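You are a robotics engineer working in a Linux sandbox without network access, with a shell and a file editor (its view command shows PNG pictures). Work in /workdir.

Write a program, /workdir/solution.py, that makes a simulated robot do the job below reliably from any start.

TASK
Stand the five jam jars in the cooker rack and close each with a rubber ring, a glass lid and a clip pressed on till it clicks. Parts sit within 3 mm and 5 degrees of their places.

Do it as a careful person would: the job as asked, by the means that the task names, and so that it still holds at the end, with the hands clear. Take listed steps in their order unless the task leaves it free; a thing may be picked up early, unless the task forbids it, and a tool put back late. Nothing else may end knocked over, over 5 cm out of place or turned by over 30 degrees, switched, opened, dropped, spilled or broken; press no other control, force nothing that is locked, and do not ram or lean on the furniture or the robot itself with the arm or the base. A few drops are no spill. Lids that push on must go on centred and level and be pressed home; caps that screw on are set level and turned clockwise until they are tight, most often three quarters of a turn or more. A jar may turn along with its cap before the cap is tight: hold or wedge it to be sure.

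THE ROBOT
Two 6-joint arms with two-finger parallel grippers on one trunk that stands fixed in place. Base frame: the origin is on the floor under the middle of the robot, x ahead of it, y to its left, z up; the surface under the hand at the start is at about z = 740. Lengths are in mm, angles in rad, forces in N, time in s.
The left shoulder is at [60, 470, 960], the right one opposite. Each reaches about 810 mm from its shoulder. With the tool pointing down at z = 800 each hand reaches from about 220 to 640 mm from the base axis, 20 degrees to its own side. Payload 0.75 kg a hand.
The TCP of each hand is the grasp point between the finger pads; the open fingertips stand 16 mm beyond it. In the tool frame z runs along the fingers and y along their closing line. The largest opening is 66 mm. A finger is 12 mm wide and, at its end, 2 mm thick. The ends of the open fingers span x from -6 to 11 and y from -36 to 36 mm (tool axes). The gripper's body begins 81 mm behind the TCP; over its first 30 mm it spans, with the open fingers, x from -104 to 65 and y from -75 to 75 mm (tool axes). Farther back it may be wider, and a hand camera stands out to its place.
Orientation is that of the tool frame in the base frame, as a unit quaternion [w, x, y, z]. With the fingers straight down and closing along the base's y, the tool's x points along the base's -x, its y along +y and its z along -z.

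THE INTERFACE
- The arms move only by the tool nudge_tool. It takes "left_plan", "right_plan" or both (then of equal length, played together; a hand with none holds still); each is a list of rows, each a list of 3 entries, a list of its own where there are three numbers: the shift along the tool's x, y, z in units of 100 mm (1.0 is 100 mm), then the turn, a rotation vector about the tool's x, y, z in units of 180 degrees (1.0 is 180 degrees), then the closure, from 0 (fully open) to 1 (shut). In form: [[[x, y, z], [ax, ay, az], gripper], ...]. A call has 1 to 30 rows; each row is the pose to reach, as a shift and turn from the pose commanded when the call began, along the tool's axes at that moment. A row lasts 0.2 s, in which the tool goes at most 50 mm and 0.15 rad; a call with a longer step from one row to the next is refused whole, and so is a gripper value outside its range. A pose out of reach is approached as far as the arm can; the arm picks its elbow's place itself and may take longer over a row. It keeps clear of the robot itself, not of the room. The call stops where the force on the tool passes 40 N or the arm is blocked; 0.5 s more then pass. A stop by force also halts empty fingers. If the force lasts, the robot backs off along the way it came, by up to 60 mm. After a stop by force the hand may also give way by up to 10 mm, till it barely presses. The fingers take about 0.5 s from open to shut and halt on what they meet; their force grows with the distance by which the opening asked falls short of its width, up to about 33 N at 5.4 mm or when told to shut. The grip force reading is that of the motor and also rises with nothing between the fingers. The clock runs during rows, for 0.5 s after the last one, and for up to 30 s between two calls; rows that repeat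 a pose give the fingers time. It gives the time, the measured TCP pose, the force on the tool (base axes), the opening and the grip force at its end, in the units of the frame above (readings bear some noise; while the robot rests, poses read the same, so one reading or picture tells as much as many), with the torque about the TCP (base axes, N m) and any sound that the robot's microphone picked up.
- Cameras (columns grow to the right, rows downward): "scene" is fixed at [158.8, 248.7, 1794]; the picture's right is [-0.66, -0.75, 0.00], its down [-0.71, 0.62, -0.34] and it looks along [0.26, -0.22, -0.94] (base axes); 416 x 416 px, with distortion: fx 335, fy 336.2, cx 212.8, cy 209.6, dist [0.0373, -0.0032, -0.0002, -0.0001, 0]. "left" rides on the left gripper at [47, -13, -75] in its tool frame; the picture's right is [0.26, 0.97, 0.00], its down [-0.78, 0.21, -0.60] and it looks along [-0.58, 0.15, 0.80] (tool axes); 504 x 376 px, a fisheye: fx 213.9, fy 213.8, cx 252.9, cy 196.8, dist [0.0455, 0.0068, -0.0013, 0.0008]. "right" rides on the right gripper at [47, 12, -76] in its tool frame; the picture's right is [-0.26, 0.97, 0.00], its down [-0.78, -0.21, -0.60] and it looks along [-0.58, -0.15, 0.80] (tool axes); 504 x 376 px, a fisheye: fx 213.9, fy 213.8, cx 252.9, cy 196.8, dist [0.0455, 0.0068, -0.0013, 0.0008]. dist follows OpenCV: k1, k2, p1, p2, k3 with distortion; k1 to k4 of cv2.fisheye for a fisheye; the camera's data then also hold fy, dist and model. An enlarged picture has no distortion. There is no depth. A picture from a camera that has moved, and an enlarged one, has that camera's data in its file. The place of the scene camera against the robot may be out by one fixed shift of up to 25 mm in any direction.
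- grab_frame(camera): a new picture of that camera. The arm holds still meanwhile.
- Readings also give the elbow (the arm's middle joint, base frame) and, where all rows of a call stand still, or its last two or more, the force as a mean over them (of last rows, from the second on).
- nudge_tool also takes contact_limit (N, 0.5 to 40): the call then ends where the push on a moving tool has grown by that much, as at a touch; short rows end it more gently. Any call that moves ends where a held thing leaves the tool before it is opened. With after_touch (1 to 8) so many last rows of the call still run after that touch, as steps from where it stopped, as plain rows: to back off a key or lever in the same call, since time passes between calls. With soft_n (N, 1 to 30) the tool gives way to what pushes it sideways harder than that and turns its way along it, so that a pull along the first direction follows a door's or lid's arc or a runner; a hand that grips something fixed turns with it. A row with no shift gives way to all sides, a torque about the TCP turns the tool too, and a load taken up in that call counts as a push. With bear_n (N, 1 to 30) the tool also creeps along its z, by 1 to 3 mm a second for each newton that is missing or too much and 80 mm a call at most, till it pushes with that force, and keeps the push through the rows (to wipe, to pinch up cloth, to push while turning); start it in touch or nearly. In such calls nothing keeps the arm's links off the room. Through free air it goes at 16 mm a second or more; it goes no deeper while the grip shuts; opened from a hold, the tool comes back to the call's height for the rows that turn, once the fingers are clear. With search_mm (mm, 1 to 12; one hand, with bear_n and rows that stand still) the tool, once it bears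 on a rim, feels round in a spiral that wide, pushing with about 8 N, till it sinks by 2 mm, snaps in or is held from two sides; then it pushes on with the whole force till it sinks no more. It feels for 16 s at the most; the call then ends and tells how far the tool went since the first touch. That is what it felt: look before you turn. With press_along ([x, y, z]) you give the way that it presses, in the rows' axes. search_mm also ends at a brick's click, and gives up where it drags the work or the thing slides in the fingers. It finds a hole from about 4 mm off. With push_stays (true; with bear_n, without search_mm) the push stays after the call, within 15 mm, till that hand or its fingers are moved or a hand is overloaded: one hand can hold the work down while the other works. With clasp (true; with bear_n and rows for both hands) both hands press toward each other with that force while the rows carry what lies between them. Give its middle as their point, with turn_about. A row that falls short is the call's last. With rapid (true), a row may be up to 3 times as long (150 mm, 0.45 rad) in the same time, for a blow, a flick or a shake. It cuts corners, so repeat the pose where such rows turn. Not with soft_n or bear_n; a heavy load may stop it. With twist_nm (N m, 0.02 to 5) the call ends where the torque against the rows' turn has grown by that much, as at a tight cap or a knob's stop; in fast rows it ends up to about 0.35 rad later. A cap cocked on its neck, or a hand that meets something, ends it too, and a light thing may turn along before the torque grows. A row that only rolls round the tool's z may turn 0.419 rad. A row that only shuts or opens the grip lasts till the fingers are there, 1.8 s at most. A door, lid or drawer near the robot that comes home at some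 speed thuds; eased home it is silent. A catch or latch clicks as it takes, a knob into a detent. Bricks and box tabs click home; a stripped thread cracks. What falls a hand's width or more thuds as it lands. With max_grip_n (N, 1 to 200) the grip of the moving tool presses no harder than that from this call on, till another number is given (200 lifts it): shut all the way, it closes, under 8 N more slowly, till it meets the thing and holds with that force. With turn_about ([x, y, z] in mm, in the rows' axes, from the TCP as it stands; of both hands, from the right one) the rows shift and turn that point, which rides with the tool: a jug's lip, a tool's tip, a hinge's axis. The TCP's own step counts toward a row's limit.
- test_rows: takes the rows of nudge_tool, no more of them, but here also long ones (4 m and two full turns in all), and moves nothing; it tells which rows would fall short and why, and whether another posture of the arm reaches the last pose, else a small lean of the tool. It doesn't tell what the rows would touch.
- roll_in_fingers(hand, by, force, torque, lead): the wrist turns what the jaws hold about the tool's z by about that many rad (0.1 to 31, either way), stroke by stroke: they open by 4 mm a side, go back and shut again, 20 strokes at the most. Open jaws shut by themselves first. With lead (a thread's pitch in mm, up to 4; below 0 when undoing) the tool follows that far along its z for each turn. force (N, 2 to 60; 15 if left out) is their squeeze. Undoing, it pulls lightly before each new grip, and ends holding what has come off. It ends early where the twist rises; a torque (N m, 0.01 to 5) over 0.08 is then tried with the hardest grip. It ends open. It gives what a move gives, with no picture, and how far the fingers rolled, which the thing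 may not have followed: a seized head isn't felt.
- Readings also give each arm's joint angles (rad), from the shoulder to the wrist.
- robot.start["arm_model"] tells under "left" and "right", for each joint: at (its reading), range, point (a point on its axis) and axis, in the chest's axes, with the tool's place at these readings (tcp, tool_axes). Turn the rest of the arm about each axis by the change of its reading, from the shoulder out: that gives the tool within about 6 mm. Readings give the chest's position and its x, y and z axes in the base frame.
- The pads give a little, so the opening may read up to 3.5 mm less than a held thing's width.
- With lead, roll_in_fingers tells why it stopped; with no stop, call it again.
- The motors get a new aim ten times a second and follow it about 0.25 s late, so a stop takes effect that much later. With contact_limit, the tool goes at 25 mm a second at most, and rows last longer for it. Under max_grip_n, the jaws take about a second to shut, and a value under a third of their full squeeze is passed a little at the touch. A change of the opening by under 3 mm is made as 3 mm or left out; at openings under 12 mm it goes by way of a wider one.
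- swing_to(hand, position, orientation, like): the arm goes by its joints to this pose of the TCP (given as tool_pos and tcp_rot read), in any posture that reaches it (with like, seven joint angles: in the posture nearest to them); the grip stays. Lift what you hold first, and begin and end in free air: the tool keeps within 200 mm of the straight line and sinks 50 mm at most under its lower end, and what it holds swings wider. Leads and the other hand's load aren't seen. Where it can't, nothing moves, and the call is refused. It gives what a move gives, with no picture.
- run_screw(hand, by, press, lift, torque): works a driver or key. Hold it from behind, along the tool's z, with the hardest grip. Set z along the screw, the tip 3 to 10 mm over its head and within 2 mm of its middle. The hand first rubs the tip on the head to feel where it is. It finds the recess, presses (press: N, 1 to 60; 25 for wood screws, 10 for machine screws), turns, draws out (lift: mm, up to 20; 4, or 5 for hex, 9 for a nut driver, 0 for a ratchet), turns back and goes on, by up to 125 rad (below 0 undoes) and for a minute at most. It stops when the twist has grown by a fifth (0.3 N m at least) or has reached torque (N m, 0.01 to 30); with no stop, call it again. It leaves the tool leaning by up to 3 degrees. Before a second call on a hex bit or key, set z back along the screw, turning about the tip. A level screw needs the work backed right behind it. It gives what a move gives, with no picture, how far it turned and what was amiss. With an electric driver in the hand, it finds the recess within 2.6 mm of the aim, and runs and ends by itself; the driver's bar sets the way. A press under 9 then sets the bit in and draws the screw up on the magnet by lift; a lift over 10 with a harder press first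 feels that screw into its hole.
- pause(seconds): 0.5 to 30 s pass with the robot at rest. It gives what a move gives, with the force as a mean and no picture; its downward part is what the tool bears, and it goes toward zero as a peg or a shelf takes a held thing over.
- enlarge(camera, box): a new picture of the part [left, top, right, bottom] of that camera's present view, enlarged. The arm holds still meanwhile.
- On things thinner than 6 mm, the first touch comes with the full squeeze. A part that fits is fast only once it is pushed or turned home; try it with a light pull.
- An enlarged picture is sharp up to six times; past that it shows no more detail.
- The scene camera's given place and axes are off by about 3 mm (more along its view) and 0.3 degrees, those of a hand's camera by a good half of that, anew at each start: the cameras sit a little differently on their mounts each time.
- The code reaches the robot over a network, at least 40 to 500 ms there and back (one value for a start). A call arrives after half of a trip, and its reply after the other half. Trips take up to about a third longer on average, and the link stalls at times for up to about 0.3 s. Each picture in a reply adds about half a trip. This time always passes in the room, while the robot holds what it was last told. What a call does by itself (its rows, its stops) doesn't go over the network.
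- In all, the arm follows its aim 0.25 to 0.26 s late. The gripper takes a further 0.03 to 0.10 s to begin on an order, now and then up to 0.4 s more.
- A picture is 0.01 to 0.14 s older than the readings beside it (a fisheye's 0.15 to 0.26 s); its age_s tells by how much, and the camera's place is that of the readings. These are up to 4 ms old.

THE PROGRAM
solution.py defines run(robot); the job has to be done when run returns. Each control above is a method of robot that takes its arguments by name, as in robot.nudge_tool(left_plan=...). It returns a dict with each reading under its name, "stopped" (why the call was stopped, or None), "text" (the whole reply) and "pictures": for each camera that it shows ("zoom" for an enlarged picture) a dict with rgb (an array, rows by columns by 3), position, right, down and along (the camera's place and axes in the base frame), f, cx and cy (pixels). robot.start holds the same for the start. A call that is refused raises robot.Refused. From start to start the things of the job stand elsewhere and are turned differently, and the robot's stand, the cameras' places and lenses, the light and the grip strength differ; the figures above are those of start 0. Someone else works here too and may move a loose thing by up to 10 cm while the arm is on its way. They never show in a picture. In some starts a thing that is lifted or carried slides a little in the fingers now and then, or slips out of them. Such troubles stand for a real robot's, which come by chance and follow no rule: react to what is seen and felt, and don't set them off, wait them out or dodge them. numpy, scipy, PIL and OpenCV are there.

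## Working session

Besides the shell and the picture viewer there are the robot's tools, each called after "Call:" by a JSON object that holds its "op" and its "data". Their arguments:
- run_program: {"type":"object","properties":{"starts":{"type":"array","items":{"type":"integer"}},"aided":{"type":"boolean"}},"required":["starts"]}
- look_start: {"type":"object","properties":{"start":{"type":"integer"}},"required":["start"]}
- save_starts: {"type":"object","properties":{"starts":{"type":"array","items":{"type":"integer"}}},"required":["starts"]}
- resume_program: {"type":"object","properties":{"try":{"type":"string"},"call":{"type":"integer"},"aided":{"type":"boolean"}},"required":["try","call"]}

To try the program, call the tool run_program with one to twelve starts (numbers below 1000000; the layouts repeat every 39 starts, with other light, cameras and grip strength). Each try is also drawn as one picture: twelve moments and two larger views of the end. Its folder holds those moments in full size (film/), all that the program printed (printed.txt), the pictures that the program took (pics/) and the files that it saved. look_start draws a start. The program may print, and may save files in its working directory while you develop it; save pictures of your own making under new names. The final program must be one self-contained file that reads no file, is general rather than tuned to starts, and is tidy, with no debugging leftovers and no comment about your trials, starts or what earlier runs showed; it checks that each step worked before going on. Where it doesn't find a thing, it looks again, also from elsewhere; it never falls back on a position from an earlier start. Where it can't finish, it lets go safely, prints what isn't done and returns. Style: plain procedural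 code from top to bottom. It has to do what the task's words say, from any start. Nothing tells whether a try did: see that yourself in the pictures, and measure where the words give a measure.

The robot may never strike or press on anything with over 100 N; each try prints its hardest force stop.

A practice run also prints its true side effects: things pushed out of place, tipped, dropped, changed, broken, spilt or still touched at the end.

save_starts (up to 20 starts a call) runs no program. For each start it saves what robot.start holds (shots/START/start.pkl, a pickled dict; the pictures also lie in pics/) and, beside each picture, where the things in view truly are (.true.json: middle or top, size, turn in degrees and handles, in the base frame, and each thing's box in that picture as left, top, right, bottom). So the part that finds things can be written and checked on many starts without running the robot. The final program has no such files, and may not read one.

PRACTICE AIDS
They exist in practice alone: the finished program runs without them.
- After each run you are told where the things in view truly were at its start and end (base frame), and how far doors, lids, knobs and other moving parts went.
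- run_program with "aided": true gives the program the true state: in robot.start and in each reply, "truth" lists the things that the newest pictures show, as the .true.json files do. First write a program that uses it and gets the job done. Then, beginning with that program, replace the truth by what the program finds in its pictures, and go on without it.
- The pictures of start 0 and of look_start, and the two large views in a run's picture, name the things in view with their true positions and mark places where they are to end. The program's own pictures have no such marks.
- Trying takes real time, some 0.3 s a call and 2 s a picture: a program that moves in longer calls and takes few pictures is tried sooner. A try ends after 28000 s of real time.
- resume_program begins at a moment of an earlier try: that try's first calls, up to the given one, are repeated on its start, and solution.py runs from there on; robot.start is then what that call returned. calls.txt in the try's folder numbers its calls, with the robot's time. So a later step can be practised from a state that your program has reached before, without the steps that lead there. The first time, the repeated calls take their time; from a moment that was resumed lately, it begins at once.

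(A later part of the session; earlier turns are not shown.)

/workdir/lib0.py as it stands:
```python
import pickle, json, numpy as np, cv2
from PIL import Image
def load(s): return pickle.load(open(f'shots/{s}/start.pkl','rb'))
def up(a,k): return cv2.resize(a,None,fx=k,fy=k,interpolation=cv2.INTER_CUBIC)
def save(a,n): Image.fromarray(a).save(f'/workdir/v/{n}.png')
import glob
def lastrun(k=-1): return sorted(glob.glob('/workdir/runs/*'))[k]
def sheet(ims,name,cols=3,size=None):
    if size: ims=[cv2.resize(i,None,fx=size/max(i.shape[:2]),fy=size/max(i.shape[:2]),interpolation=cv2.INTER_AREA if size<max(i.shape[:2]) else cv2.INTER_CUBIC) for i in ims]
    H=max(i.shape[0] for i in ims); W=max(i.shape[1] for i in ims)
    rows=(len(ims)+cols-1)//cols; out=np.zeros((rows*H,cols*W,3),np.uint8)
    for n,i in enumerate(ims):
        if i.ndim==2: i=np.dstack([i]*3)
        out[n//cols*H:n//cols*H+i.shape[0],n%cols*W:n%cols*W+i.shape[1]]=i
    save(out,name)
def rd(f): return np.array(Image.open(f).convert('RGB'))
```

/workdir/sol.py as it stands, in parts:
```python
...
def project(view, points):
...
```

Call:
{"op": "run_program", "data": {"starts": [0,1,2,3,4,5,6,7]}}

```text
start 0: the program ran to its end; ended at 1188 s after 856 calls; force stops 0; side effects: none; picture: runs/026_start0/film.png
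truly, at the start (base frame, mm): cooker rack middle [490.0, -32.0, 761.0], turned -98.0 degrees; jam jar middle [759.0, 385.0, 773.0], turned 24.0 degrees; rubber ring middle [592.0, -232.0, 761.0], turned -72.0 degrees; glass lid middle [424.0, -220.0, 745.0], turned -96.0 degrees; jam jar middle [630.0, 169.0, 773.0], turned 22.0 degrees; rubber ring middle [590.0, -315.0, 761.0], turned -127.0 degrees; glass lid middle [335.0, -422.0, 745.0], turned 117.0 degrees; jam jar middle [666.0, 344.0, 773.0], turned -50.0 degrees; rubber ring middle [586.0, -403.0, 761.0], turned -87.0 degrees; glass lid middle [685.0, -357.0, 745.0], turned -168.0 degrees; jam jar middle [454.0, 409.0, 773.0], turned -92.0 degrees; rubber ring middle [512.0, -274.0, 761.0], turned -52.0 degrees; glass lid middle [328.0, -246.0, 745.0], turned -140.0 degrees; jam jar middle [439.0, 215.0, 773.0], turned -105.0 degrees; rubber ring middle [509.0, -356.0, 761.0], turned -107.0 degrees; glass lid middle [378.0, -335.0, 745.0], turned -93.0 degrees
truly, at the end (base frame, mm): cooker rack middle [490.0, -32.0, 761.0], turned -98.0 degrees; jam jar middle [438.0, 20.0, 781.0], turned 19.0 degrees; rubber ring middle [523.0, 32.0, 809.0], turned -26.0 degrees; glass lid middle [438.0, 20.0, 816.0], turned -158.0 degrees; jam jar middle [566.0, -45.0, 781.0], turned -17.0 degrees; rubber ring middle [561.0, -45.0, 809.0], turned -92.0 degrees; glass lid middle [425.0, -69.0, 816.0], turned 26.0 degrees; jam jar middle [425.0, -69.0, 781.0], turned -110.0 degrees; rubber ring middle [503.0, -109.0, 809.0], turned 15.0 degrees; glass lid middle [525.0, 36.0, 816.0], turned -123.0 degrees; jam jar middle [502.0, -106.0, 781.0], turned 117.0 degrees; rubber ring middle [421.0, -70.0, 809.0],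 turned -76.0 degrees; glass lid middle [566.0, -45.0, 816.0], turned 119.0 degrees; jam jar middle [525.0, 36.0, 781.0], turned -150.0 degrees; rubber ring middle [434.0, 19.0, 809.0], turned -74.0 degrees; glass lid middle [502.0, -105.0, 816.0], turned 18.0 degrees

start 1: the program ran to its end; ended at 1678 s after 1201 calls; force stops 0; side effects: jam lid is still touched; picture: runs/026_start1/film.png
truly, at the start (base frame, mm): cooker rack middle [514.0, -61.0, 761.0], turned 180.0 degrees; jam jar middle [466.0, 303.0, 773.0], turned 131.0 degrees; rubber ring middle [587.0, -242.0, 761.0], turned -66.0 degrees; glass lid middle [377.0, -224.0, 745.0], turned -100.0 degrees; jam jar middle [553.0, 202.0, 773.0], turned -1.0 degrees; rubber ring middle [593.0, -324.0, 761.0], turned -121.0 degrees; glass lid middle [428.0, -300.0, 745.0], turned -90.0 degrees; jam jar middle [538.0, 426.0, 773.0], turned 166.0 degrees; rubber ring middle [599.0, -413.0, 761.0], turned -81.0 degrees; glass lid middle [400.0, -421.0, 745.0], turned -74.0 degrees; jam jar middle [324.0, 123.0, 773.0], turned 61.0 degrees; rubber ring middle [512.0, -292.0, 761.0], turned -46.0 degrees; glass lid middle [271.0, -198.0, 745.0], turned 56.0 degrees; jam jar middle [368.0, 249.0, 773.0], turned 90.0 degrees; rubber ring middle [517.0, -374.0, 761.0], turned -101.0 degrees; glass lid middle [311.0, -433.0, 745.0], turned -8.0 degrees
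truly, at the end (base frame, mm): cooker rack middle [515.0, -60.0, 761.0], turned 180.0 degrees; jam jar middle [444.0, -82.0, 781.0], turned -22.0 degrees; rubber ring middle [559.0, -1.0, 809.0], turned -61.0 degrees; glass lid middle [444.0, -83.0, 851.0], turned 99.0 degrees; jam jar middle [517.0, -137.0, 781.0], turned -18.0 degrees; rubber ring middle [585.0, -86.0, 809.0], turned -43.0 degrees; glass lid middle [563.0, 1.0, 816.0], turned -179.0 degrees; jam jar middle [473.0, 2.0, 781.0], turned 76.0 degrees; rubber ring middle [517.0, -141.0, 809.0], turned -1.0 degrees; glass lid middle [474.0, 2.0, 816.0], turned -148.0 degrees; jam jar middle [589.0, -83.0, 781.0], turned 32.0 degrees; rubber ring middle [440.0, -82.0, 809.0], turned -76.0 degrees; glass lid middle [588.0, -83.0, 816.0], turned -63.0 degrees; jam jar middle [562.0, 0.0, 781.0], turned -35.0 degrees; rubber ring middle [471.0, -1.0, 809.0], turned -30.0 degrees; glass lid middle [518.0, -137.0, 816.0], turned -128.0 degrees
EXC

start 2: the program ran to its end; ended at 1459 s after 992 calls; force stops 0; side effects: none; picture: runs/026_start2/film.png
truly, at the start (base frame, mm): cooker rack middle [516.0, 38.0, 761.0], turned -94.0 degrees; jam jar middle [330.0, 211.0, 773.0], turned 106.0 degrees; rubber ring middle [571.0, -211.0, 761.0], turned -71.0 degrees; glass lid middle [305.0, 40.0, 745.0], turned 139.0 degrees; jam jar middle [462.0, 489.0, 773.0], turned -172.0 degrees; rubber ring middle [571.0, -293.0, 761.0], turned -126.0 degrees; glass lid middle [388.0, -186.0, 745.0], turned 83.0 degrees; jam jar middle [560.0, 451.0, 773.0], turned 30.0 degrees; rubber ring middle [569.0, -382.0, 761.0], turned -86.0 degrees; glass lid middle [310.0, -388.0, 745.0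], turned 131.0 degrees; jam jar middle [420.0, 290.0, 773.0], turned 50.0 degrees; rubber ring middle [493.0, -254.0, 761.0], turned -51.0 degrees; glass lid middle [301.0, -131.0, 745.0], turned 46.0 degrees; jam jar middle [571.0, 280.0, 773.0], turned -44.0 degrees; rubber ring middle [491.0, -337.0, 761.0], turned -106.0 degrees; glass lid middle [322.0, -292.0, 745.0], turned 149.0 degrees
truly, at the end (base frame, mm): cooker rack middle [516.0, 38.0, 761.0], turned -94.0 degrees; jam jar middle [459.0, 86.0, 781.0], turned -179.0 degrees; rubber ring middle [547.0, 111.0, 809.0], turned 163.0 degrees; glass lid middle [546.0, 107.0, 816.0], turned -132.0 degrees; jam jar middle [545.0, 107.0, 781.0], turned 98.0 degrees; rubber ring middle [591.0, 31.0, 809.0], turned -62.0 degrees; glass lid middle [460.0, 86.0, 816.0], turned -141.0 degrees; jam jar middle [453.0, -4.0, 781.0], turned -2.0 degrees; rubber ring middle [457.0, 83.0, 809.0], turned -44.0 degrees; glass lid middle [453.0, -5.0, 816.0], turned -93.0 degrees; jam jar middle [537.0, -36.0, 781.0], turned 133.0 degrees; rubber ring middle [537.0, -40.0, 809.0], turned -12.0 degrees; glass lid middle [594.0, 32.0, 816.0], turned 76.0 degrees; jam jar middle [593.0, 33.0, 781.0], turned -121.0 degrees; glass lid middle [537.0, -36.0, 816.0], turned -89.0 degrees; jar clip middle [453.0, -4.0, 815.0], turned 91.0 degrees

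start 3: the program ran to its end; ended at 1303 s after 920 calls; force stops 0; side effects: none; picture: runs/026_start3/film.png
truly, at the start (base frame, mm): cooker rack middle [556.0, 98.0, 761.0], turned -106.0 degrees; jam jar middle [786.0, 409.0, 773.0], turned -129.0 degrees; rubber ring middle [643.0, -162.0, 761.0], turned -70.0 degrees; glass lid middle [463.0, -112.0, 745.0], turned -94.0 degrees; jam jar middle [626.0, 313.0, 773.0], turned -119.0 degrees; rubber ring middle [644.0, -244.0, 761.0], turned -125.0 degrees; glass lid middle [445.0, -210.0, 745.0], turned -86.0 degrees; jam jar middle [518.0, 352.0, 773.0], turned -72.0 degrees; rubber ring middle [644.0, -333.0, 761.0], turned -85.0 degrees; glass lid middle [381.0, -349.0, 745.0], turned -156.0 degrees; jam jar middle [655.0, 420.0, 773.0], turned 164.0 degrees; rubber ring middle [565.0, -207.0, 761.0], turned -50.0 degrees; glass lid middle [361.0, 1.0, 745.0], turned -152.0 degrees; jam jar middle [325.0, 260.0, 773.0], turned 141.0 degrees; rubber ring middle [565.0, -289.0, 761.0], turned -105.0 degrees; glass lid middle [364.0, -161.0, 745.0], turned 100.0 degrees
truly, at the end (base frame, mm): cooker rack middle [556.0, 98.0, 761.0], turned -106.0 degrees; jam jar middle [511.0, 156.0, 781.0], turned -175.0 degrees; rubber ring middle [628.0, 79.0, 809.0], turned -104.0 degrees; glass lid middle [511.0, 156.0, 816.0], turned -3.0 degrees; jam jar middle [562.0, 20.0, 781.0], turned -164.0 degrees; rubber ring middle [485.0, 67.0, 809.0], turned -41.0 degrees; glass lid middle [561.0, 20.0, 816.0], turned 19.0 degrees; jam jar middle [632.0, 77.0, 781.0], turned 179.0 degrees; rubber ring middle [509.0, 159.0, 809.0], turned -150.0 degrees; glass lid middle [488.0,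 70.0, 816.0], turned -15.0 degrees; jam jar middle [599.0, 159.0, 781.0], turned 130.0 degrees; rubber ring middle [558.0, 18.0, 809.0], turned -59.0 degrees; glass lid middle [599.0, 158.0, 816.0], turned -135.0 degrees; jam jar middle [488.0, 70.0, 781.0], turned 67.0 degrees; rubber ring middle [597.0, 162.0, 809.0], turned -149.0 degrees; glass lid middle [633.0, 78.0, 816.0], turned 116.0 degrees

start 4: the program ran to its end; ended at 1032 s after 736 calls; force stops 0; side effects: none; picture: runs/026_start4/film.png
truly, at the start (base frame, mm): cooker rack middle [421.0, -34.0, 761.0], turned -91.0 degrees; jam jar middle [532.0, 322.0, 773.0], turned -83.0 degrees; rubber ring middle [547.0, -236.0, 761.0], turned -78.0 degrees; glass lid middle [337.0, -213.0, 745.0], turned -17.0 degrees; jam jar middle [377.0, 153.0, 773.0], turned 150.0 degrees; rubber ring middle [535.0, -318.0, 761.0], turned -133.0 degrees; glass lid middle [340.0, -374.0, 745.0], turned 145.0 degrees; jam jar middle [707.0, 208.0, 773.0], turned -93.0 degrees; rubber ring middle [522.0, -405.0, 761.0], turned -93.0 degrees; glass lid middle [244.0, -325.0, 745.0], turned 100.0 degrees; jam jar middle [446.0, 311.0, 773.0], turned 64.0 degrees; rubber ring middle [463.0, -269.0, 761.0], turned -58.0 degrees; glass lid middle [231.0, -50.0, 745.0], turned -28.0 degrees; jam jar middle [648.0, 327.0, 773.0], turned -87.0 degrees; rubber ring middle [450.0, -350.0, 761.0], turned -113.0 degrees; glass lid middle [254.0, -176.0, 745.0], turned -9.0 degrees
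truly, at the end (base frame, mm): cooker rack middle [421.0, -34.0, 761.0], turned -91.0 degrees; jam jar middle [360.0, -79.0, 781.0], turned -158.0 degrees; rubber ring middle [448.0, -110.0, 809.0], turned 35.0 degrees; glass lid middle [362.0, 10.0, 816.0], turned 73.0 degrees; jam jar middle [497.0, -35.0, 781.0], turned 25.0 degrees; rubber ring middle [444.0, 35.0, 809.0], turned -59.0 degrees; glass lid middle [496.0, -35.0, 816.0], turned -66.0 degrees; jam jar middle [362.0, 10.0, 781.0], turned -84.0 degrees; rubber ring middle [492.0, -36.0, 809.0], turned -85.0 degrees; glass lid middle [244.0, -325.0, 745.0], turned 100.0 degrees; jam jar middle [447.0, 37.0, 781.0], turned -25.0 degrees; rubber ring middle [358.0, 10.0, 809.0], turned -80.0 degrees; glass lid middle [447.0, 37.0, 816.0], turned -179.0 degrees; jam jar middle [445.0, -107.0, 781.0], turned -179.0 degrees; rubber ring middle [568.0, -18.0, 741.0], turned -67.0 degrees; glass lid middle [445.0, -106.0, 816.0], turned -160.0 degrees
Not done: the place near x 355, y -86 lacks its ring, lid, clip.

start 5: the program ran to its end; ended at 1522 s after 889 calls; force stops 0; side effects: none; picture: runs/026_start5/film.png
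truly, at the start (base frame, mm): cooker rack middle [492.0, -67.0, 761.0], turned -94.0 degrees; jam jar middle [526.0, 173.0, 773.0], turned 116.0 degrees; rubber ring middle [594.0, -294.0, 761.0], turned -70.0 degrees; glass lid middle [428.0, -264.0, 745.0], turned -90.0 degrees; jam jar middle [698.0, 369.0, 773.0], turned -19.0 degrees; rubber ring middle [594.0, -376.0, 761.0], turned -125.0 degrees; glass lid middle [306.0, -128.0, 745.0], turned 84.0 degrees; jam jar middle [689.0, 157.0, 773.0], turned 17.0 degrees; rubber ring middle [593.0, -465.0, 761.0], turned -85.0 degrees; glass lid middle [412.0, -453.0, 745.0], turned 58.0 degrees; jam jar middle [386.0, 336.0, 773.0], turned 22.0 degrees; rubber ring middle [516.0, -338.0, 761.0], turned -50.0 degrees; glass lid middle [323.0, -273.0, 745.0], turned -101.0 degrees; jam jar middle [560.0, 296.0, 773.0], turned 77.0 degrees; rubber ring middle [514.0, -420.0, 761.0], turned -105.0 degrees; glass lid middle [407.0, -363.0, 745.0], turned -74.0 degrees
truly, at the end (base frame, mm): cooker rack middle [492.0, -67.0, 761.0], turned -94.0 degrees; jam jar middle [510.0, -138.0, 781.0], turned 40.0 degrees; rubber ring middle [519.0, -1.0, 809.0], turned -34.0 degrees; glass lid middle [510.0, -137.0, 816.0], turned 17.0 degrees; jam jar middle [428.0, -108.0, 781.0], turned -64.0 degrees; rubber ring middle [567.0, -72.0, 809.0], turned -93.0 degrees; glass lid middle [521.0, 3.0, 816.0], turned 100.0 degrees; jam jar middle [436.0, -20.0, 781.0], turned 41.0 degrees; rubber ring middle [509.0, -142.0, 809.0], turned -14.0 degrees; glass lid middle [436.0, -20.0, 816.0], turned -136.0 degrees; jam jar middle [521.0, 2.0, 781.0], turned 103.0 degrees; rubber ring middle [424.0, -109.0, 809.0], turned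 -92.0 degrees; glass lid middle [428.0, -108.0, 816.0], turned 4.0 degrees; jam jar middle [570.0, -73.0, 781.0], turned -4.0 degrees; rubber ring middle [433.0, -17.0, 809.0], turned -139.0 degrees; glass lid middle [571.0, -72.0, 816.0], turned 62.0 degrees

start 6: the program ran to its end; ended at 1261 s after 811 calls; force stops 1, the hardest at 40 N; side effects: none; picture: runs/026_start6/film.png
truly, at the start (base frame, mm): cooker rack middle [467.0, 19.0, 761.0], turned -89.0 degrees; jam jar middle [480.0, 485.0, 773.0], turned -49.0 degrees; rubber ring middle [605.0, -162.0, 761.0], turned -68.0 degrees; glass lid middle [317.0, -168.0, 745.0], turned -137.0 degrees; jam jar middle [751.0, 328.0, 773.0], turned 145.0 degrees; rubber ring middle [609.0, -244.0, 761.0], turned -123.0 degrees; glass lid middle [430.0, -230.0, 745.0], turned -112.0 degrees; jam jar middle [555.0, 235.0, 773.0], turned 65.0 degrees; rubber ring middle [612.0, -333.0, 761.0], turned -83.0 degrees; glass lid middle [390.0, -327.0, 745.0], turned -131.0 degrees; jam jar middle [322.0, 236.0, 773.0], turned 9.0 degrees; rubber ring middle [528.0, -210.0, 761.0], turned -48.0 degrees; glass lid middle [310.0, -1.0, 745.0], turned 179.0 degrees; jam jar middle [444.0, 232.0, 773.0], turned 167.0 degrees; rubber ring middle [531.0, -292.0, 761.0], turned -103.0 degrees; glass lid middle [288.0, -338.0, 745.0], turned -141.0 degrees
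truly, at the end (base frame, mm): cooker rack middle [467.0, 19.0, 761.0], turned -89.0 degrees; jam jar middle [544.0, 18.0, 781.0], turned 129.0 degrees; rubber ring middle [492.0, -57.0, 809.0], turned -16.0 degrees; glass lid middle [545.0, 19.0, 816.0], turned 104.0 degrees; jam jar middle [406.0, 61.0, 781.0], turned 154.0 degrees; glass lid middle [407.0, 60.0, 816.0], turned -157.0 degrees; jam jar middle [493.0, -54.0, 781.0], turned -23.0 degrees; rubber ring middle [541.0, 16.0, 809.0], turned -50.0 degrees; glass lid middle [493.0, -53.0, 816.0], turned 141.0 degrees; jam jar middle [489.0, 90.0, 781.0], turned -50.0 degrees; rubber ring middle [404.0, 58.0, 809.0], turned -58.0 degrees; glass lid middle [489.0, 90.0, 816.0], turned -165.0 degrees; jam jar middle [408.0, -27.0, 781.0], turned 109.0 degrees; rubber ring middle [488.0, 86.0, 809.0], turned -19.0 degrees; glass lid middle [409.0, -27.0, 816.0], turned 116.0 degrees; jar clip middle [408.0, -27.0, 815.0], turned 101.0 degrees

start 7: the program ran to its end; ended at 1148 s after 805 calls; force stops 0; side effects: none; picture: runs/026_start7/film.png
truly, at the start (base frame, mm): cooker rack middle [484.0, 69.0, 761.0], turned -91.0 degrees; jam jar middle [487.0, 504.0, 773.0], turned -136.0 degrees; rubber ring middle [590.0, -125.0, 761.0], turned -71.0 degrees; glass lid middle [352.0, -337.0, 745.0], turned 89.0 degrees; jam jar middle [579.0, 509.0, 773.0], turned -7.0 degrees; rubber ring middle [590.0, -207.0, 761.0], turned -126.0 degrees; glass lid middle [407.0, -181.0, 745.0], turned 5.0 degrees; jam jar middle [519.0, 273.0, 773.0], turned -53.0 degrees; rubber ring middle [589.0, -296.0, 761.0], turned -86.0 degrees; glass lid middle [428.0, -286.0, 745.0], turned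 -90.0 degrees; jam jar middle [379.0, 371.0, 773.0], turned 74.0 degrees; rubber ring middle [512.0, -168.0, 761.0], turned -51.0 degrees; glass lid middle [319.0, -111.0, 745.0], turned 104.0 degrees; jam jar middle [786.0, 411.0, 773.0], turned -175.0 degrees; rubber ring middle [510.0, -251.0, 761.0], turned -106.0 degrees; glass lid middle [316.0, -241.0, 745.0], turned -41.0 degrees
truly, at the end (base frame, mm): cooker rack middle [485.0, 69.0, 761.0], turned -91.0 degrees; jam jar middle [423.0, 28.0, 781.0], turned -128.0 degrees; rubber ring middle [513.0, 141.0, 809.0], turned 149.0 degrees; glass lid middle [423.0, 28.0, 816.0], turned -1.0 degrees; jam jar middle [562.0, 65.0, 781.0], turned -37.0 degrees; rubber ring middle [421.0, 25.0, 809.0], turned -53.0 degrees; glass lid middle [423.0, 114.0, 816.0], turned -85.0 degrees; jam jar middle [506.0, -3.0, 781.0], turned -28.0 degrees; rubber ring middle [422.0, 111.0, 809.0], turned -30.0 degrees; glass lid middle [562.0, 66.0, 816.0], turned 164.0 degrees; jam jar middle [511.0, 138.0, 781.0], turned 148.0 degrees; rubber ring middle [504.0, -6.0, 809.0], turned -35.0 degrees; glass lid middle [511.0, 137.0, 816.0], turned 149.0 degrees; jam jar middle [424.0, 114.0, 781.0], turned 66.0 degrees; rubber ring middle [559.0, 64.0, 809.0], turned -49.0 degrees; glass lid middle [507.0, -4.0, 816.0], turned -148.0 degrees
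```

```bash
cd /workdir; cat > st.sh <<'E'
#!/bin/bash
# anomalies of a run
for d in runs/$1_start*; do echo "== $d"; grep -E "FAILED|NOT GRIP|STOP|TEXT|NO MOVE|WIDE|down False|stray|rack seen|REFUSED|Error|DONE|missing" $d/out.txt | cut -c1-${2:-130} | grep -v "TEXT.*out of reach" | head -${3:-40}; done
E
chmod +x st.sh; ./st.sh 026 120 30
```

```text
== runs/026_start0
[138] missing [0, 0, 0, 0] {'centre': array([478.2, -21.5, 748. ]), 'yaw': np.float64(-1.710422666954443)}
[266]   HELD WIDE jar 0.75 [-0.6  0.1 -6.2] deg [0.  0.3 0.3]
[304] down False miss [1.  0.8 7.4] F [-0.2  0.4  1.3] 12.1
[526]   HELD WIDE lid 0.19 [ 1.4  4.5 -4. ] deg [ 2.5 -4.   0.5]
[526] PUT FAILED 54.6
[544] rack seen [-0.  -0.3  0. ] -0.31
[856] DONE [4, 4, 4, 4, 4]
== runs/026_start1
[135] missing [0, 0, 0, 0] {'centre': array([510.7, -63.2, 748. ]), 'yaw': np.float64(3.1066860685499065)}
[233]   HELD WIDE jar 0.8 [-1.6  0.7 -6.3] deg [0.1 0.4 0.2]
[288]   HELD WIDE jar 0.81 [-1.4  2.9 -5.9] deg [ 1.7  1.5 -0.3]
[504] STOP stopped in row 8 (right hand): the held thing left the tool; the commanded pose is now the measured one
[504] PUT FAILED 0.0
[511] rack seen [ 0.3 -0.2  0. ] 0.24
[556] down False miss [-0.2 -0.2  6.1] F [-4.4 -5.7  4.4] 54.7
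[569] down False miss [1.  1.3 5.7] F [-1.7 -1.5  5.9] 54.7
[580] down False miss [2.1 1.5 6.5] F [-0.8 -1.   6.8] 54.7
[581] PUT FAILED 54.7
[597] rack seen [0.5 0.1 0. ] -0.12
[620] down False miss [2.1 2.  6.7] F [-0.7 -0.4  5. ] 54.7
[630] down False miss [2.1 1.  6.6] F [-3.7 -3.9  5.4] 54.7
[640] down False miss [2.1 2.1 6.4] F [1.4 1.2 7.4] 54.5
[641] PUT FAILED 54.5
[659] rack seen [ 0.4 -0.1  0. ] -0.04
[678] down False miss [1.9 0.9 6.5] F [-0.5  1.3  5. ] 54.5
[690] down False miss [1.9 2.3 5.8] F [-4.  -4.4  5.7] 54.5
[702] down False miss [0.7 1.9 6.4] F [-1.6  0.3  7.3] 54.5
[703] PUT FAILED 54.5
[718] rack seen [0.3 0.  0. ] 0.2
[737] down False miss [1.  1.5 6.2] F [-1.8 -2.2  6.6] 54.2
[747] down False miss [1.9 2.1 6.5] F [1.6 1.7 8.5] 54.2
[757] down False miss [1.7 0.9 6.1] F [-2.3 -2.   6.1] 54.2
[758] PUT FAILED 54.2
[776] rack seen [ 0.4 -0.1  0. ] -0.04
[795] down False miss [1.8 1.8 7.2] F [-2.2 -1.3  8. ] 53.3
[805] down False miss [1.8 2.2 6. ] F [1.2 2.1 7.8] 53.3
[816] down False miss [1.8 1.2 6.1] F [0.8 1.2 7.2] 53.3
[817] PUT FAILED 53.3
== runs/026_start2
[138] missing [0, 0, 0, 0] {'centre': array([506. ,  45.8, 748. ]), 'yaw': np.float64(-1.6406094968746698)}
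[265]   HELD WIDE jar 0.78 [-1.   0.8 -6.4] deg [ 0.4  0.6 -0.5]
[363] down False miss [1.1 2.  5. ] F [-2.1 -2.2  2.8] 12.4
[391] STOP stopped in row 4 (right hand): the held thing left the tool; the commanded pose is now the measured one
[391] PUT FAILED 0.0
[402] rack seen [-0.3  0.4  0. ] 0.1
[615] PUT FAILED 54.8
[633] rack seen [-0.1 -0.2  0. ] 0.27
[653] PUT FAILED 54.8
[670] rack seen [-0.1 -0.2  0. ] 0.32
[710]   HELD WIDE lid 0.33 [0.3 4.6 0.6] deg [-3.2  7.5 -0.5]
[715]   HELD WIDE lid 0.66 [-2.7 -0.1 -1.7] deg [ 3.8 -7.5  0.2]
[944] SWING REFUSED [ 0.6  0.5  1.5  0.5  1.7 -2.4]
[991] DONE [4, 4, 4, 4, 4]
== runs/026_start3
[132] missing [0, 0, 0, 0] {'centre': array([533.4, 109.3, 748. ]), 'yaw': np.float64(-1.8500490071139892)}
[258] SWING REFUSED [ 0.4  0.4  1.8 -1.7 -0.5  1.3]
[353] down False miss [1.  0.4 6. ] F [-2.5  1.5  4.2] 11.1
[701]   HELD WIDE lid 0.63 [-0.9 -0.2 -2.3] deg [-2.3  3.3 -1. ]
[799]   HELD WIDE clip 0.83 [-0.2  0.6 -3.7] deg [-5.7  0.1  0.1]
[919] DONE [4, 4, 4, 4, 4]
== runs/026_start4
[138] missing [0, 0, 0, 0] {'centre': array([417.6, -44. , 748. ]), 'yaw': np.float64(-1.6406094968746698)}
[149] SWING REFUSED [ 0.8  0.2  1.9 -0.5  1.3  2.3]
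[345] STOP stopped (right hand): the held thing left the tool; the commanded pose is now the measured one
[345] PUT FAILED 0.0
[356] rack seen [0.3 0.  0. ] -0.0
[434] NO MOVE ring [array([561.2, -37.5, 740. ])]
[735] DONE [4, 4, 4, 1, 4]
== runs/026_start5
[132] missing [0, 0, 0, 0] {'centre': array([485.1, -52.6, 748. ]), 'yaw': np.float64(-1.6406094968746698)}
[889] DONE [4, 4, 4, 4, 4]
== runs/026_start6
[138] missing [0, 0, 0, 0] {'centre': array([454. ,  20.2, 748. ]), 'yaw': np.float64(-1.5009831567151235)}
[702] STOP stopped in row 1 (left hand): the force on the tool passed its limit at 40 N (the readings are from after the
[811] DONE [4, 4, 4, 4, 4]
== runs/026_start7
[135] missing [0, 0, 0, 0] {'centre': array([494.1,  63.9, 748. ]), 'yaw': np.float64(-1.5707963267948966)}
[805] DONE [4, 4, 4, 4, 4]
```

View /workdir/runs/026_start0/film.png

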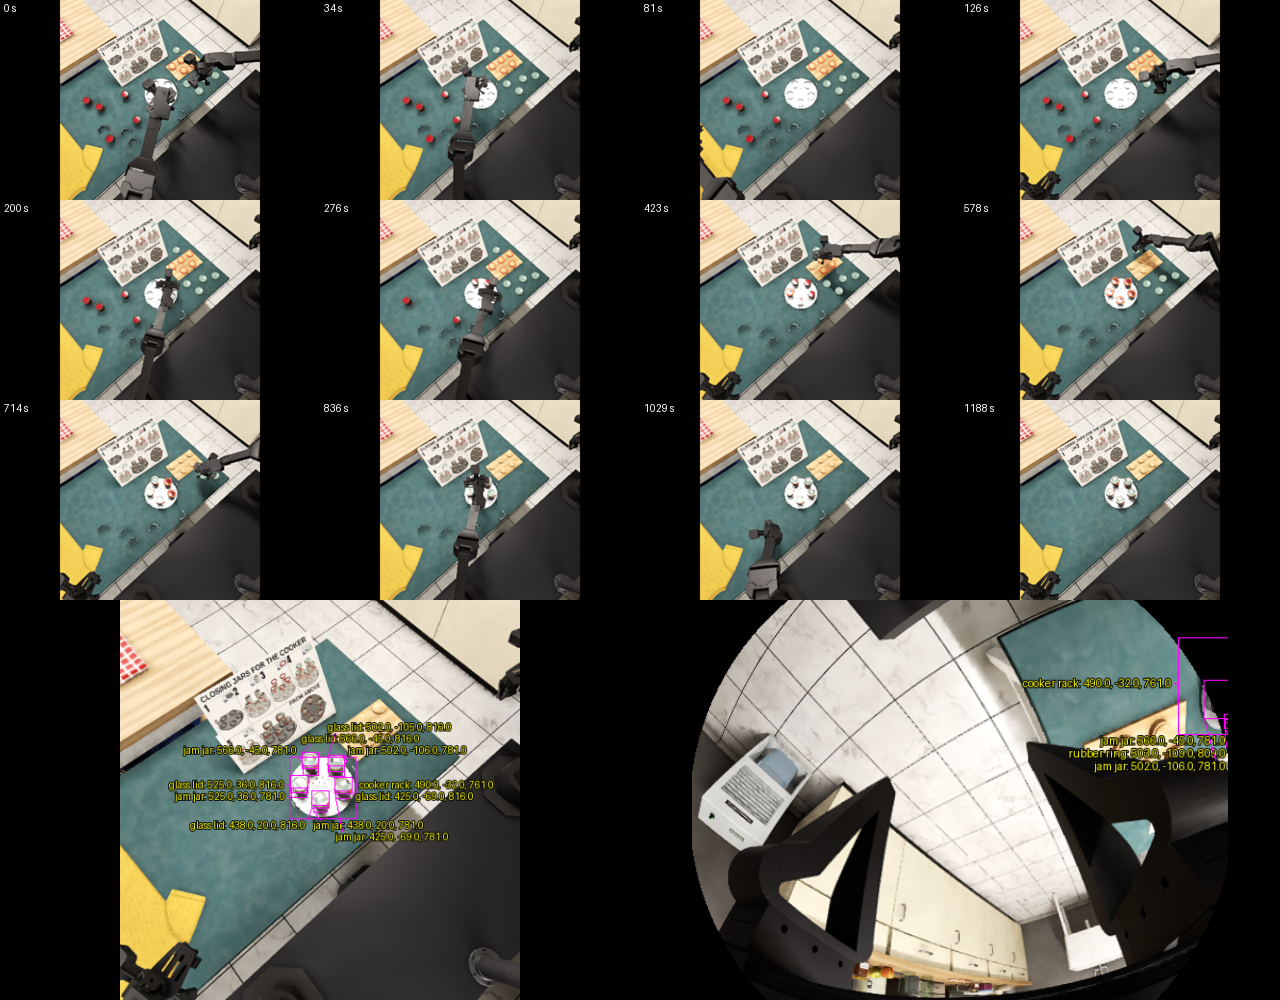

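```bash
cd /workdir && for s in 0 2 3 4 5 6 7; do echo "== $s"; grep -E "left clip|  on lid|press" runs/026_start$s/out.txt | cut -c1-130; done; python3 - <<'E'
import pickle
from sol import *
from lib0 import *
ims=[]
for s in (0,2,6,7):
    for v in pickle.load(open(f'runs/026_start{s}/views.pkl','rb')):
        if any(n[0]=='left' for n in v.get('notes',[])):
            im=v['rgb'].copy(); cv2.putText(im,f"{s}:{v['call']}",(5,22),0,.7,(255,255,0),2); ims.append(im)
sheet(ims,'a',5,320)
E
```

```text
== 0
[625] press 30 F [ 0.9 -1.4 24.4] moved [ 0.4  0.9 -1.1] 0.23 ['heard: snap']
[629]   left clip 0.86 [0.1 0.3 0.5] deg [-0.2 -0.5  0.3]
[629]     on lid 0.59 [0.6 1.  0.9] deg [0. 0. 0.]
[663] press 30 F [-0.2  0.8 23.3] moved [ 1.5 -0.1 -2.5] 0.36 ['heard: snap']
[667]   left clip 0.88 [-0.6 -1.5  1.1] deg [-0.2 -0.3 -0.9]
[667]     on lid 0.62 [-0.2 -0.3  1.4] deg [0. 0. 0.]
[722] press 14 F [-3.1  5.3 12.4] moved [ 1.3 -0.1 -3.8] 0.53 ['heard: snap']
[726]   left clip 0.84 [ 0.5 -0.8  1.3] deg [ 0.  -1.1 -0.2]
[726]     on lid 0.63 [ 1.5 -1.5  0.8] deg [0. 0. 0.]
[784] press 26 F [-2.4  1.7 22. ] moved [ 1.  -0.4 -1.2] 0.27 ['heard: snap']
[788]   left clip 0.89 [-0.9  0.1  1.5] deg [-1.  -0.1 -0.3]
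[788]     on lid 0.59 [-1.9 -0.2  0.7] deg [0. 0. 0.]
[849] press 26 F [-3.6  3.4 22.1] moved [-0.5  0.2 -1.4] 0.34 ['heard: snap']
[853]   left clip 0.86 [-1.7 -0.9  0.9] deg [-0.1 -1.  -0.4]
[853]     on lid 0.66 [-1.6 -1.5  1.3] deg [0. 0. 0.]
== 2
[764] press 34 F [-4.   4.  28.7] moved [-0.1 -1.4 -1.7] 0.38 ['heard: snap']
[768]   left clip 0.88 [-1.1 -2.4  0.7] deg [-0.2  0.  -0.5]
[768]     on lid 0.68 [-0.  -1.   0.1] deg [0. 0. 0.]
[804] press 26 F [-1.6 -0.5 24.1] moved [-0.5  0.5 -1.7] 0.53 ['heard: snap']
[808]   left clip 0.9 [-1.8  1.   0.6] deg [ 0.1 -0.4 -0.1]
[808]     on lid 0.6 [-0.9 -0.3  0.6] deg [0. 0. 0.]
[865] press 14 F [-3.8  4.8 14.8] moved [-0.4  0.1 -2.4] 0.41 ['heard: snap']
[869]   left clip 0.87 [-1.   0.7  0.9] deg [ 0.3 -0.5  1.3]
[869]     on lid 0.68 [-1.  -0.4  0.8] deg [0. 0. 0.]
[924] press 18 F [-2.5  1.8 16. ] moved [ 0.2  0.3 -1.3] 0.25 ['heard: snap']
[928]   left clip 0.86 [ 0.1 -0.3  0.6] deg [-0.4  0.1 -0.5]
[928]     on lid 0.7 [ 0.4  0.5 -0.1] deg [0. 0. 0.]
[984] press 14 F [-5.2  4.  15.8] moved [-0.4  0.3 -1.4] 0.23 ['heard: snap']
[988]   left clip 0.91 [-1.2  0.3  1.1] deg [ 0.1 -0.8  0.1]
[988]     on lid 0.68 [-0.6 -0.4  0.6] deg [0. 0. 0.]
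== 3
[739] press 14 F [-3.   2.5 13.8] moved [ 0.7 -0.5 -1.1] 0.12 ['heard: snap']
[743]   left clip 0.89 [ 0.9 -1.8  0.6] deg [ 0.1 -0.2 -0.7]
[743]     on lid 0.67 [ 2.3 -1.4  0.8] deg [0. 0. 0.]
[773] press 14 F [-5.1  4.7 15.2] moved [-0.1  0.2 -1.3] 0.16 ['heard: snap']
[777]   left clip 0.88 [ 0.2 -0.   0.5] deg [ 0.1 -0.4 -0.9]
[777]     on lid 0.68 [0.9 0.  0.5] deg [0. 0. 0.]
[813] press 18 F [-6.7  3.6 18.5] moved [-0.   0.9 -1.7] 0.52 ['heard: snap']
[817]   left clip 0.86 [-1.2  1.4  0.9] deg [-0.5 -0.2  0.1]
[817]     on lid 0.71 [-0.2  0.4  0.7] deg [0. 0. 0.]
[852] press 34 F [-2.1  1.  27.4] moved [ 1.  -0.4 -1.9] 0.52 ['heard: snap']
[856]   left clip 0.91 [ 0.1 -1.6  0.9] deg [ 0.1 -0.9  0.3]
[856]     on lid 0.74 [ 1.4 -0.9  0.4] deg [0. 0. 0.]
[912] press 14 F [-3.9  2.4 14.5] moved [-0.1 -0.4 -1.3] 0.45 ['heard: snap']
[916]   left clip 0.89 [ 0.4 -0.4  0.8] deg [-0.9 -0.1 -0.1]
[916]     on lid 0.65 [0.6 0.1 1.1] deg [0. 0. 0.]
== 4
[568] press 34 F [-1.7  2.8 26. ] moved [ 0.  -1.5 -2.3] 0.4 ['heard: snap']
[572]   left clip 0.9 [ 1.3 -0.6  0.4] deg [-0.2 -0.2  0.5]
[572]     on lid 0.74 [1.7 0.8 0.2] deg [0. 0. 0.]
[629] press 10 F [ 0.  -0.  10.2] moved [-0.2 -0.7 -1.4] 0.23 ['heard: snap']
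[633]   left clip 0.9 [-0.2 -0.6  0.6] deg [-0.4 -0.4 -0.7]
[633]     on lid 0.75 [-0.8  1.9 -0.1] deg [0. 0. 0.]
[663] press 14 F [ 1.3  0.2 12.7] moved [ 0.2 -0.5 -1.5] 0.49 ['heard: snap']
[667]   left clip 0.87 [ 1.  -0.8  1. ] deg [-0.5  0.4 -0. ]
[667]     on lid 0.66 [2.  0.7 0.7] deg [0. 0. 0.]
[728] press 26 F [-0.1  0.1 20.2] moved [-0.2 -1.2 -2. ] 0.41 ['heard: snap']
[732]   left clip 0.84 [ 0.3 -1.3  1.5] deg [-0.  -0.6 -0.1]
[732]     on lid 0.71 [0.5 0.3 1.3] deg [0. 0. 0.]
== 5
[682] press 30 F [-1.9 -1.6 23.7] moved [ 0.7  0.1 -1.2] 0.2 ['heard: snap']
[686]   left clip 0.88 [-0.3  0.2  1.2] deg [ 0.1  0.3 -0. ]
[686]     on lid 0.6 [-0.7  0.9  1.2] deg [0. 0. 0.]
[720] press 26 F [-1.3  1.  20.3] moved [ 0.1 -0.5 -1.4] 0.42 ['heard: snap']
[724]   left clip 0.86 [-0.7 -1.8 -1.4] deg [-0.6 -0.2 -0.1]
[724]     on lid 0.58 [ 0.7 -0.5  0.2] deg [0. 0. 0.]
[782] press 30 F [-0.7 -0.4 25. ] moved [ 0.7  0.1 -1.9] 0.34 ['heard: snap']
[786]   left clip 0.81 [-0.2  1.5  0.4] deg [ 0.1 -0.7  1.2]
[786]     on lid 0.62 [-0.4  1.7  0.4] deg [0. 0. 0.]
[844] press 30 F [-5.   3.8 24.1] moved [ 0.5 -0.5 -1.3] 0.59 ['heard: snap']
[848]   left clip 0.87 [-0.4 -1.  -0.1] deg [-1.   0.2 -0.6]
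[848]     on lid 0.65 [ 0.1 -0.6  0.2] deg [0. 0. 0.]
[882] press 26 F [-0.9  1.3 21.7] moved [ 0.7 -0.1 -1.2] 0.27 ['heard: snap']
[886]   left clip 0.81 [-0.1 -0.1  0.5] deg [-0.1 -0.8 -0.2]
[886]     on lid 0.65 [-0.2 -0.4  0.8] deg [0. 0. 0.]
== 6
[577] press 26 F [-3.8  4.  22.8] moved [ 0.1 -1.6 -1.6] 0.27 ['heard: snap']
[581]   left clip 0.89 [-0.6 -1.3  0.7] deg [-0.5 -0.2  1.2]
[581]     on lid 0.6 [-0.6  0.1  0.5] deg [0. 0. 0.]
[615] press 30 F [-2.2  2.6 24.8] moved [-0.7  0.5 -2. ] 0.37 ['heard: snap']
[619]   left clip 0.86 [-0.8  0.4  0.2] deg [-0.3  0.  -0.4]
[619]     on lid 0.68 [0.1 1.6 0.4] deg [0. 0. 0.]
[682] press 30 F [-3.4  2.4 26. ] moved [-0.8  0.4 -2. ] 0.37 ['heard: snap']
[686]   left clip 0.83 [-1.3  0.8  0.8] deg [ 0.4 -0.9 -0. ]
[686]     on lid 0.69 [-0.2  0.8  0.4] deg [0. 0. 0.]
[745] press 18 F [-2.7  2.5 17.8] moved [-0.3 -0.3 -1.3] 0.36 ['heard: snap']
[749]   left clip 0.87 [-2.   0.   0.7] deg [-0.8  0.2  0.3]
[749]     on lid 0.65 [-1.1 -0.4  0.2] deg [0. 0. 0.]
[804] press 26 F [-6.3  6.3 24.3] moved [-0.4  0.3 -1.8] 0.58 ['heard: snap']
[808]   left clip 0.9 [-1.7  0.2  0.6] deg [ 0.2 -0.5  0.1]
[808]     on lid 0.68 [-1.3 -0.4  0.5] deg [0. 0. 0.]
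== 7
[606] press 22 F [ 0.3  0.6 18.7] moved [ 1.2 -0.5 -1.6] 0.55 ['heard: snap']
[610]   left clip 0.91 [ 0.9 -0.6  1.6] deg [-0.2 -0.  -0.3]
[610]     on lid 0.61 [ 1.7 -0.5  0.3] deg [0. 0. 0.]
[643] press 34 F [-2.9  2.  25.6] moved [ 1.2  0.1 -2.1] 0.49 ['heard: snap']
[647]   left clip 0.87 [ 0.6 -0.5  0.3] deg [-0.5  0.2 -0.6]
[647]     on lid 0.66 [1.9 1.1 0.5] deg [0. 0. 0.]
[679] press 22 F [-1.3  1.6 18.4] moved [-0.1 -0.6 -1.5] 0.36 ['heard: snap']
[683]   left clip 0.86 [ 0.1 -0.9  0.6] deg [ 0.3 -0.4 -0.7]
[683]     on lid 0.69 [ 0.1 -0.6  0.5] deg [0. 0. 0.]
[737] press 14 F [-3.6  2.6 14.3] moved [ 0.7  0.6 -1.4] 0.53 ['heard: snap']
[741]   left clip 0.89 [1.7 0.7 0.6] deg [-0.3  0.2 -0.3]
[741]     on lid 0.67 [ 1.7 -0.   0.7] deg [0. 0. 0.]
[798] press 14 F [-1.6  0.7 12.7] moved [ 0.1  0.1 -2.5] 0.44 ['heard: snap']
[802]   left clip 0.87 [0.7 0.2 0.7] deg [-0.6 -0.3 -0.4]
[802]     on lid 0.68 [-0.4  0.3  0.3] deg [0. 0. 0.]
```

View /workdir/v/a.png

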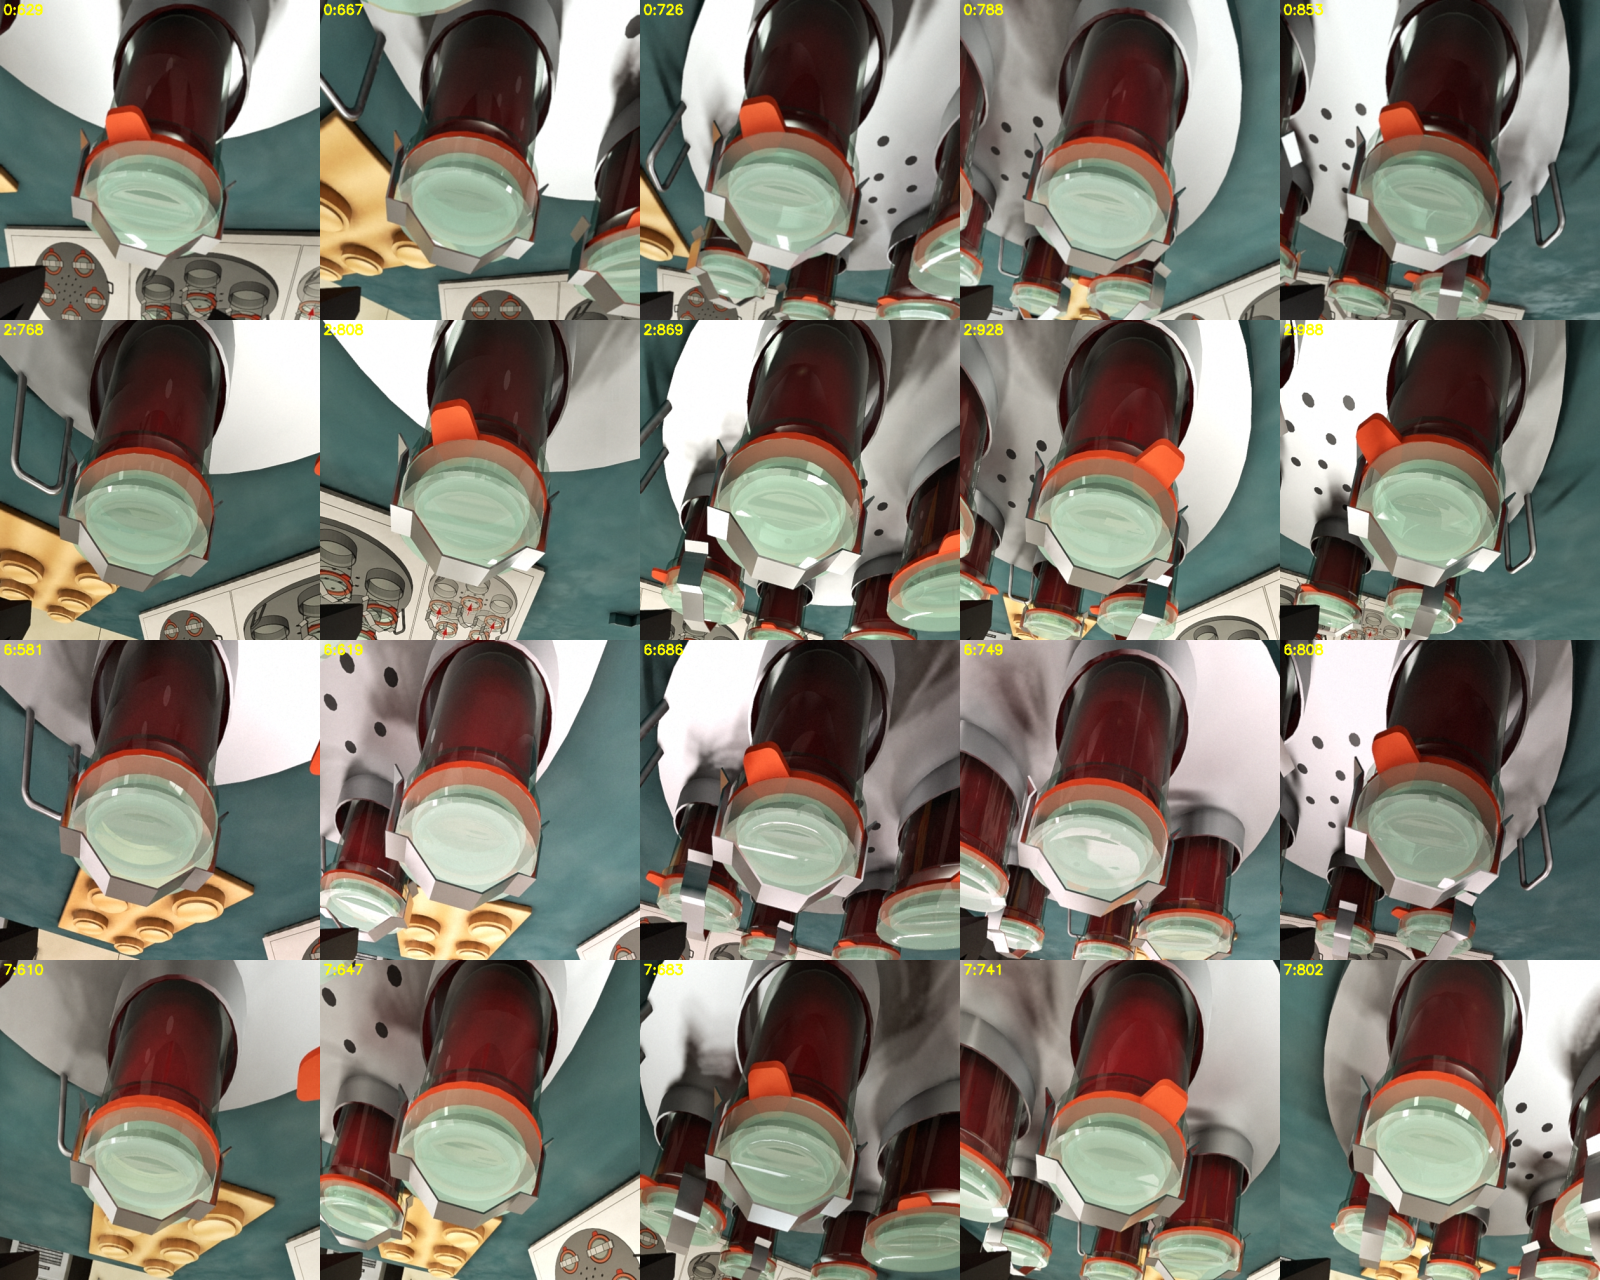

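```bash
cd /workdir && python3 - <<'E'
import pickle
from sol import *
from lib0 import *
V=pickle.load(open('runs/026_start2/views.pkl','rb'))
c=np.array([760,40,830.])
out=[]
for v in V:
    p=project(v,c[None])[0]; h,w=v['rgb'].shape[:2]
    if 0.2*w<p[0]<0.8*w and .2*h<p[1]<.8*h: out.append(v)
print([(v['call'],v['tag'],v['rgb'].shape) for v in out])
sheet([np.ascontiguousarray(v['rgb'][::-1,::-1]) for v in out[:4]],'a',2,700)
E
ls v | head -50
```

```text
[]
a.png
b.png
card.png
clip.png
finger.png
grid.png
h1.png
h2.png
h3.png
jar.png
l0.png
lidring.png
parts.png
s0.pngTraceback (most recent call last):
  File "<stdin>", line 11, in <module>
  File "/workdir/lib0.py", line 10, in sheet
    H=max(i.shape[0] for i in ims); W=max(i.shape[1] for i in ims)
ValueError: max() iterable argument is empty
```

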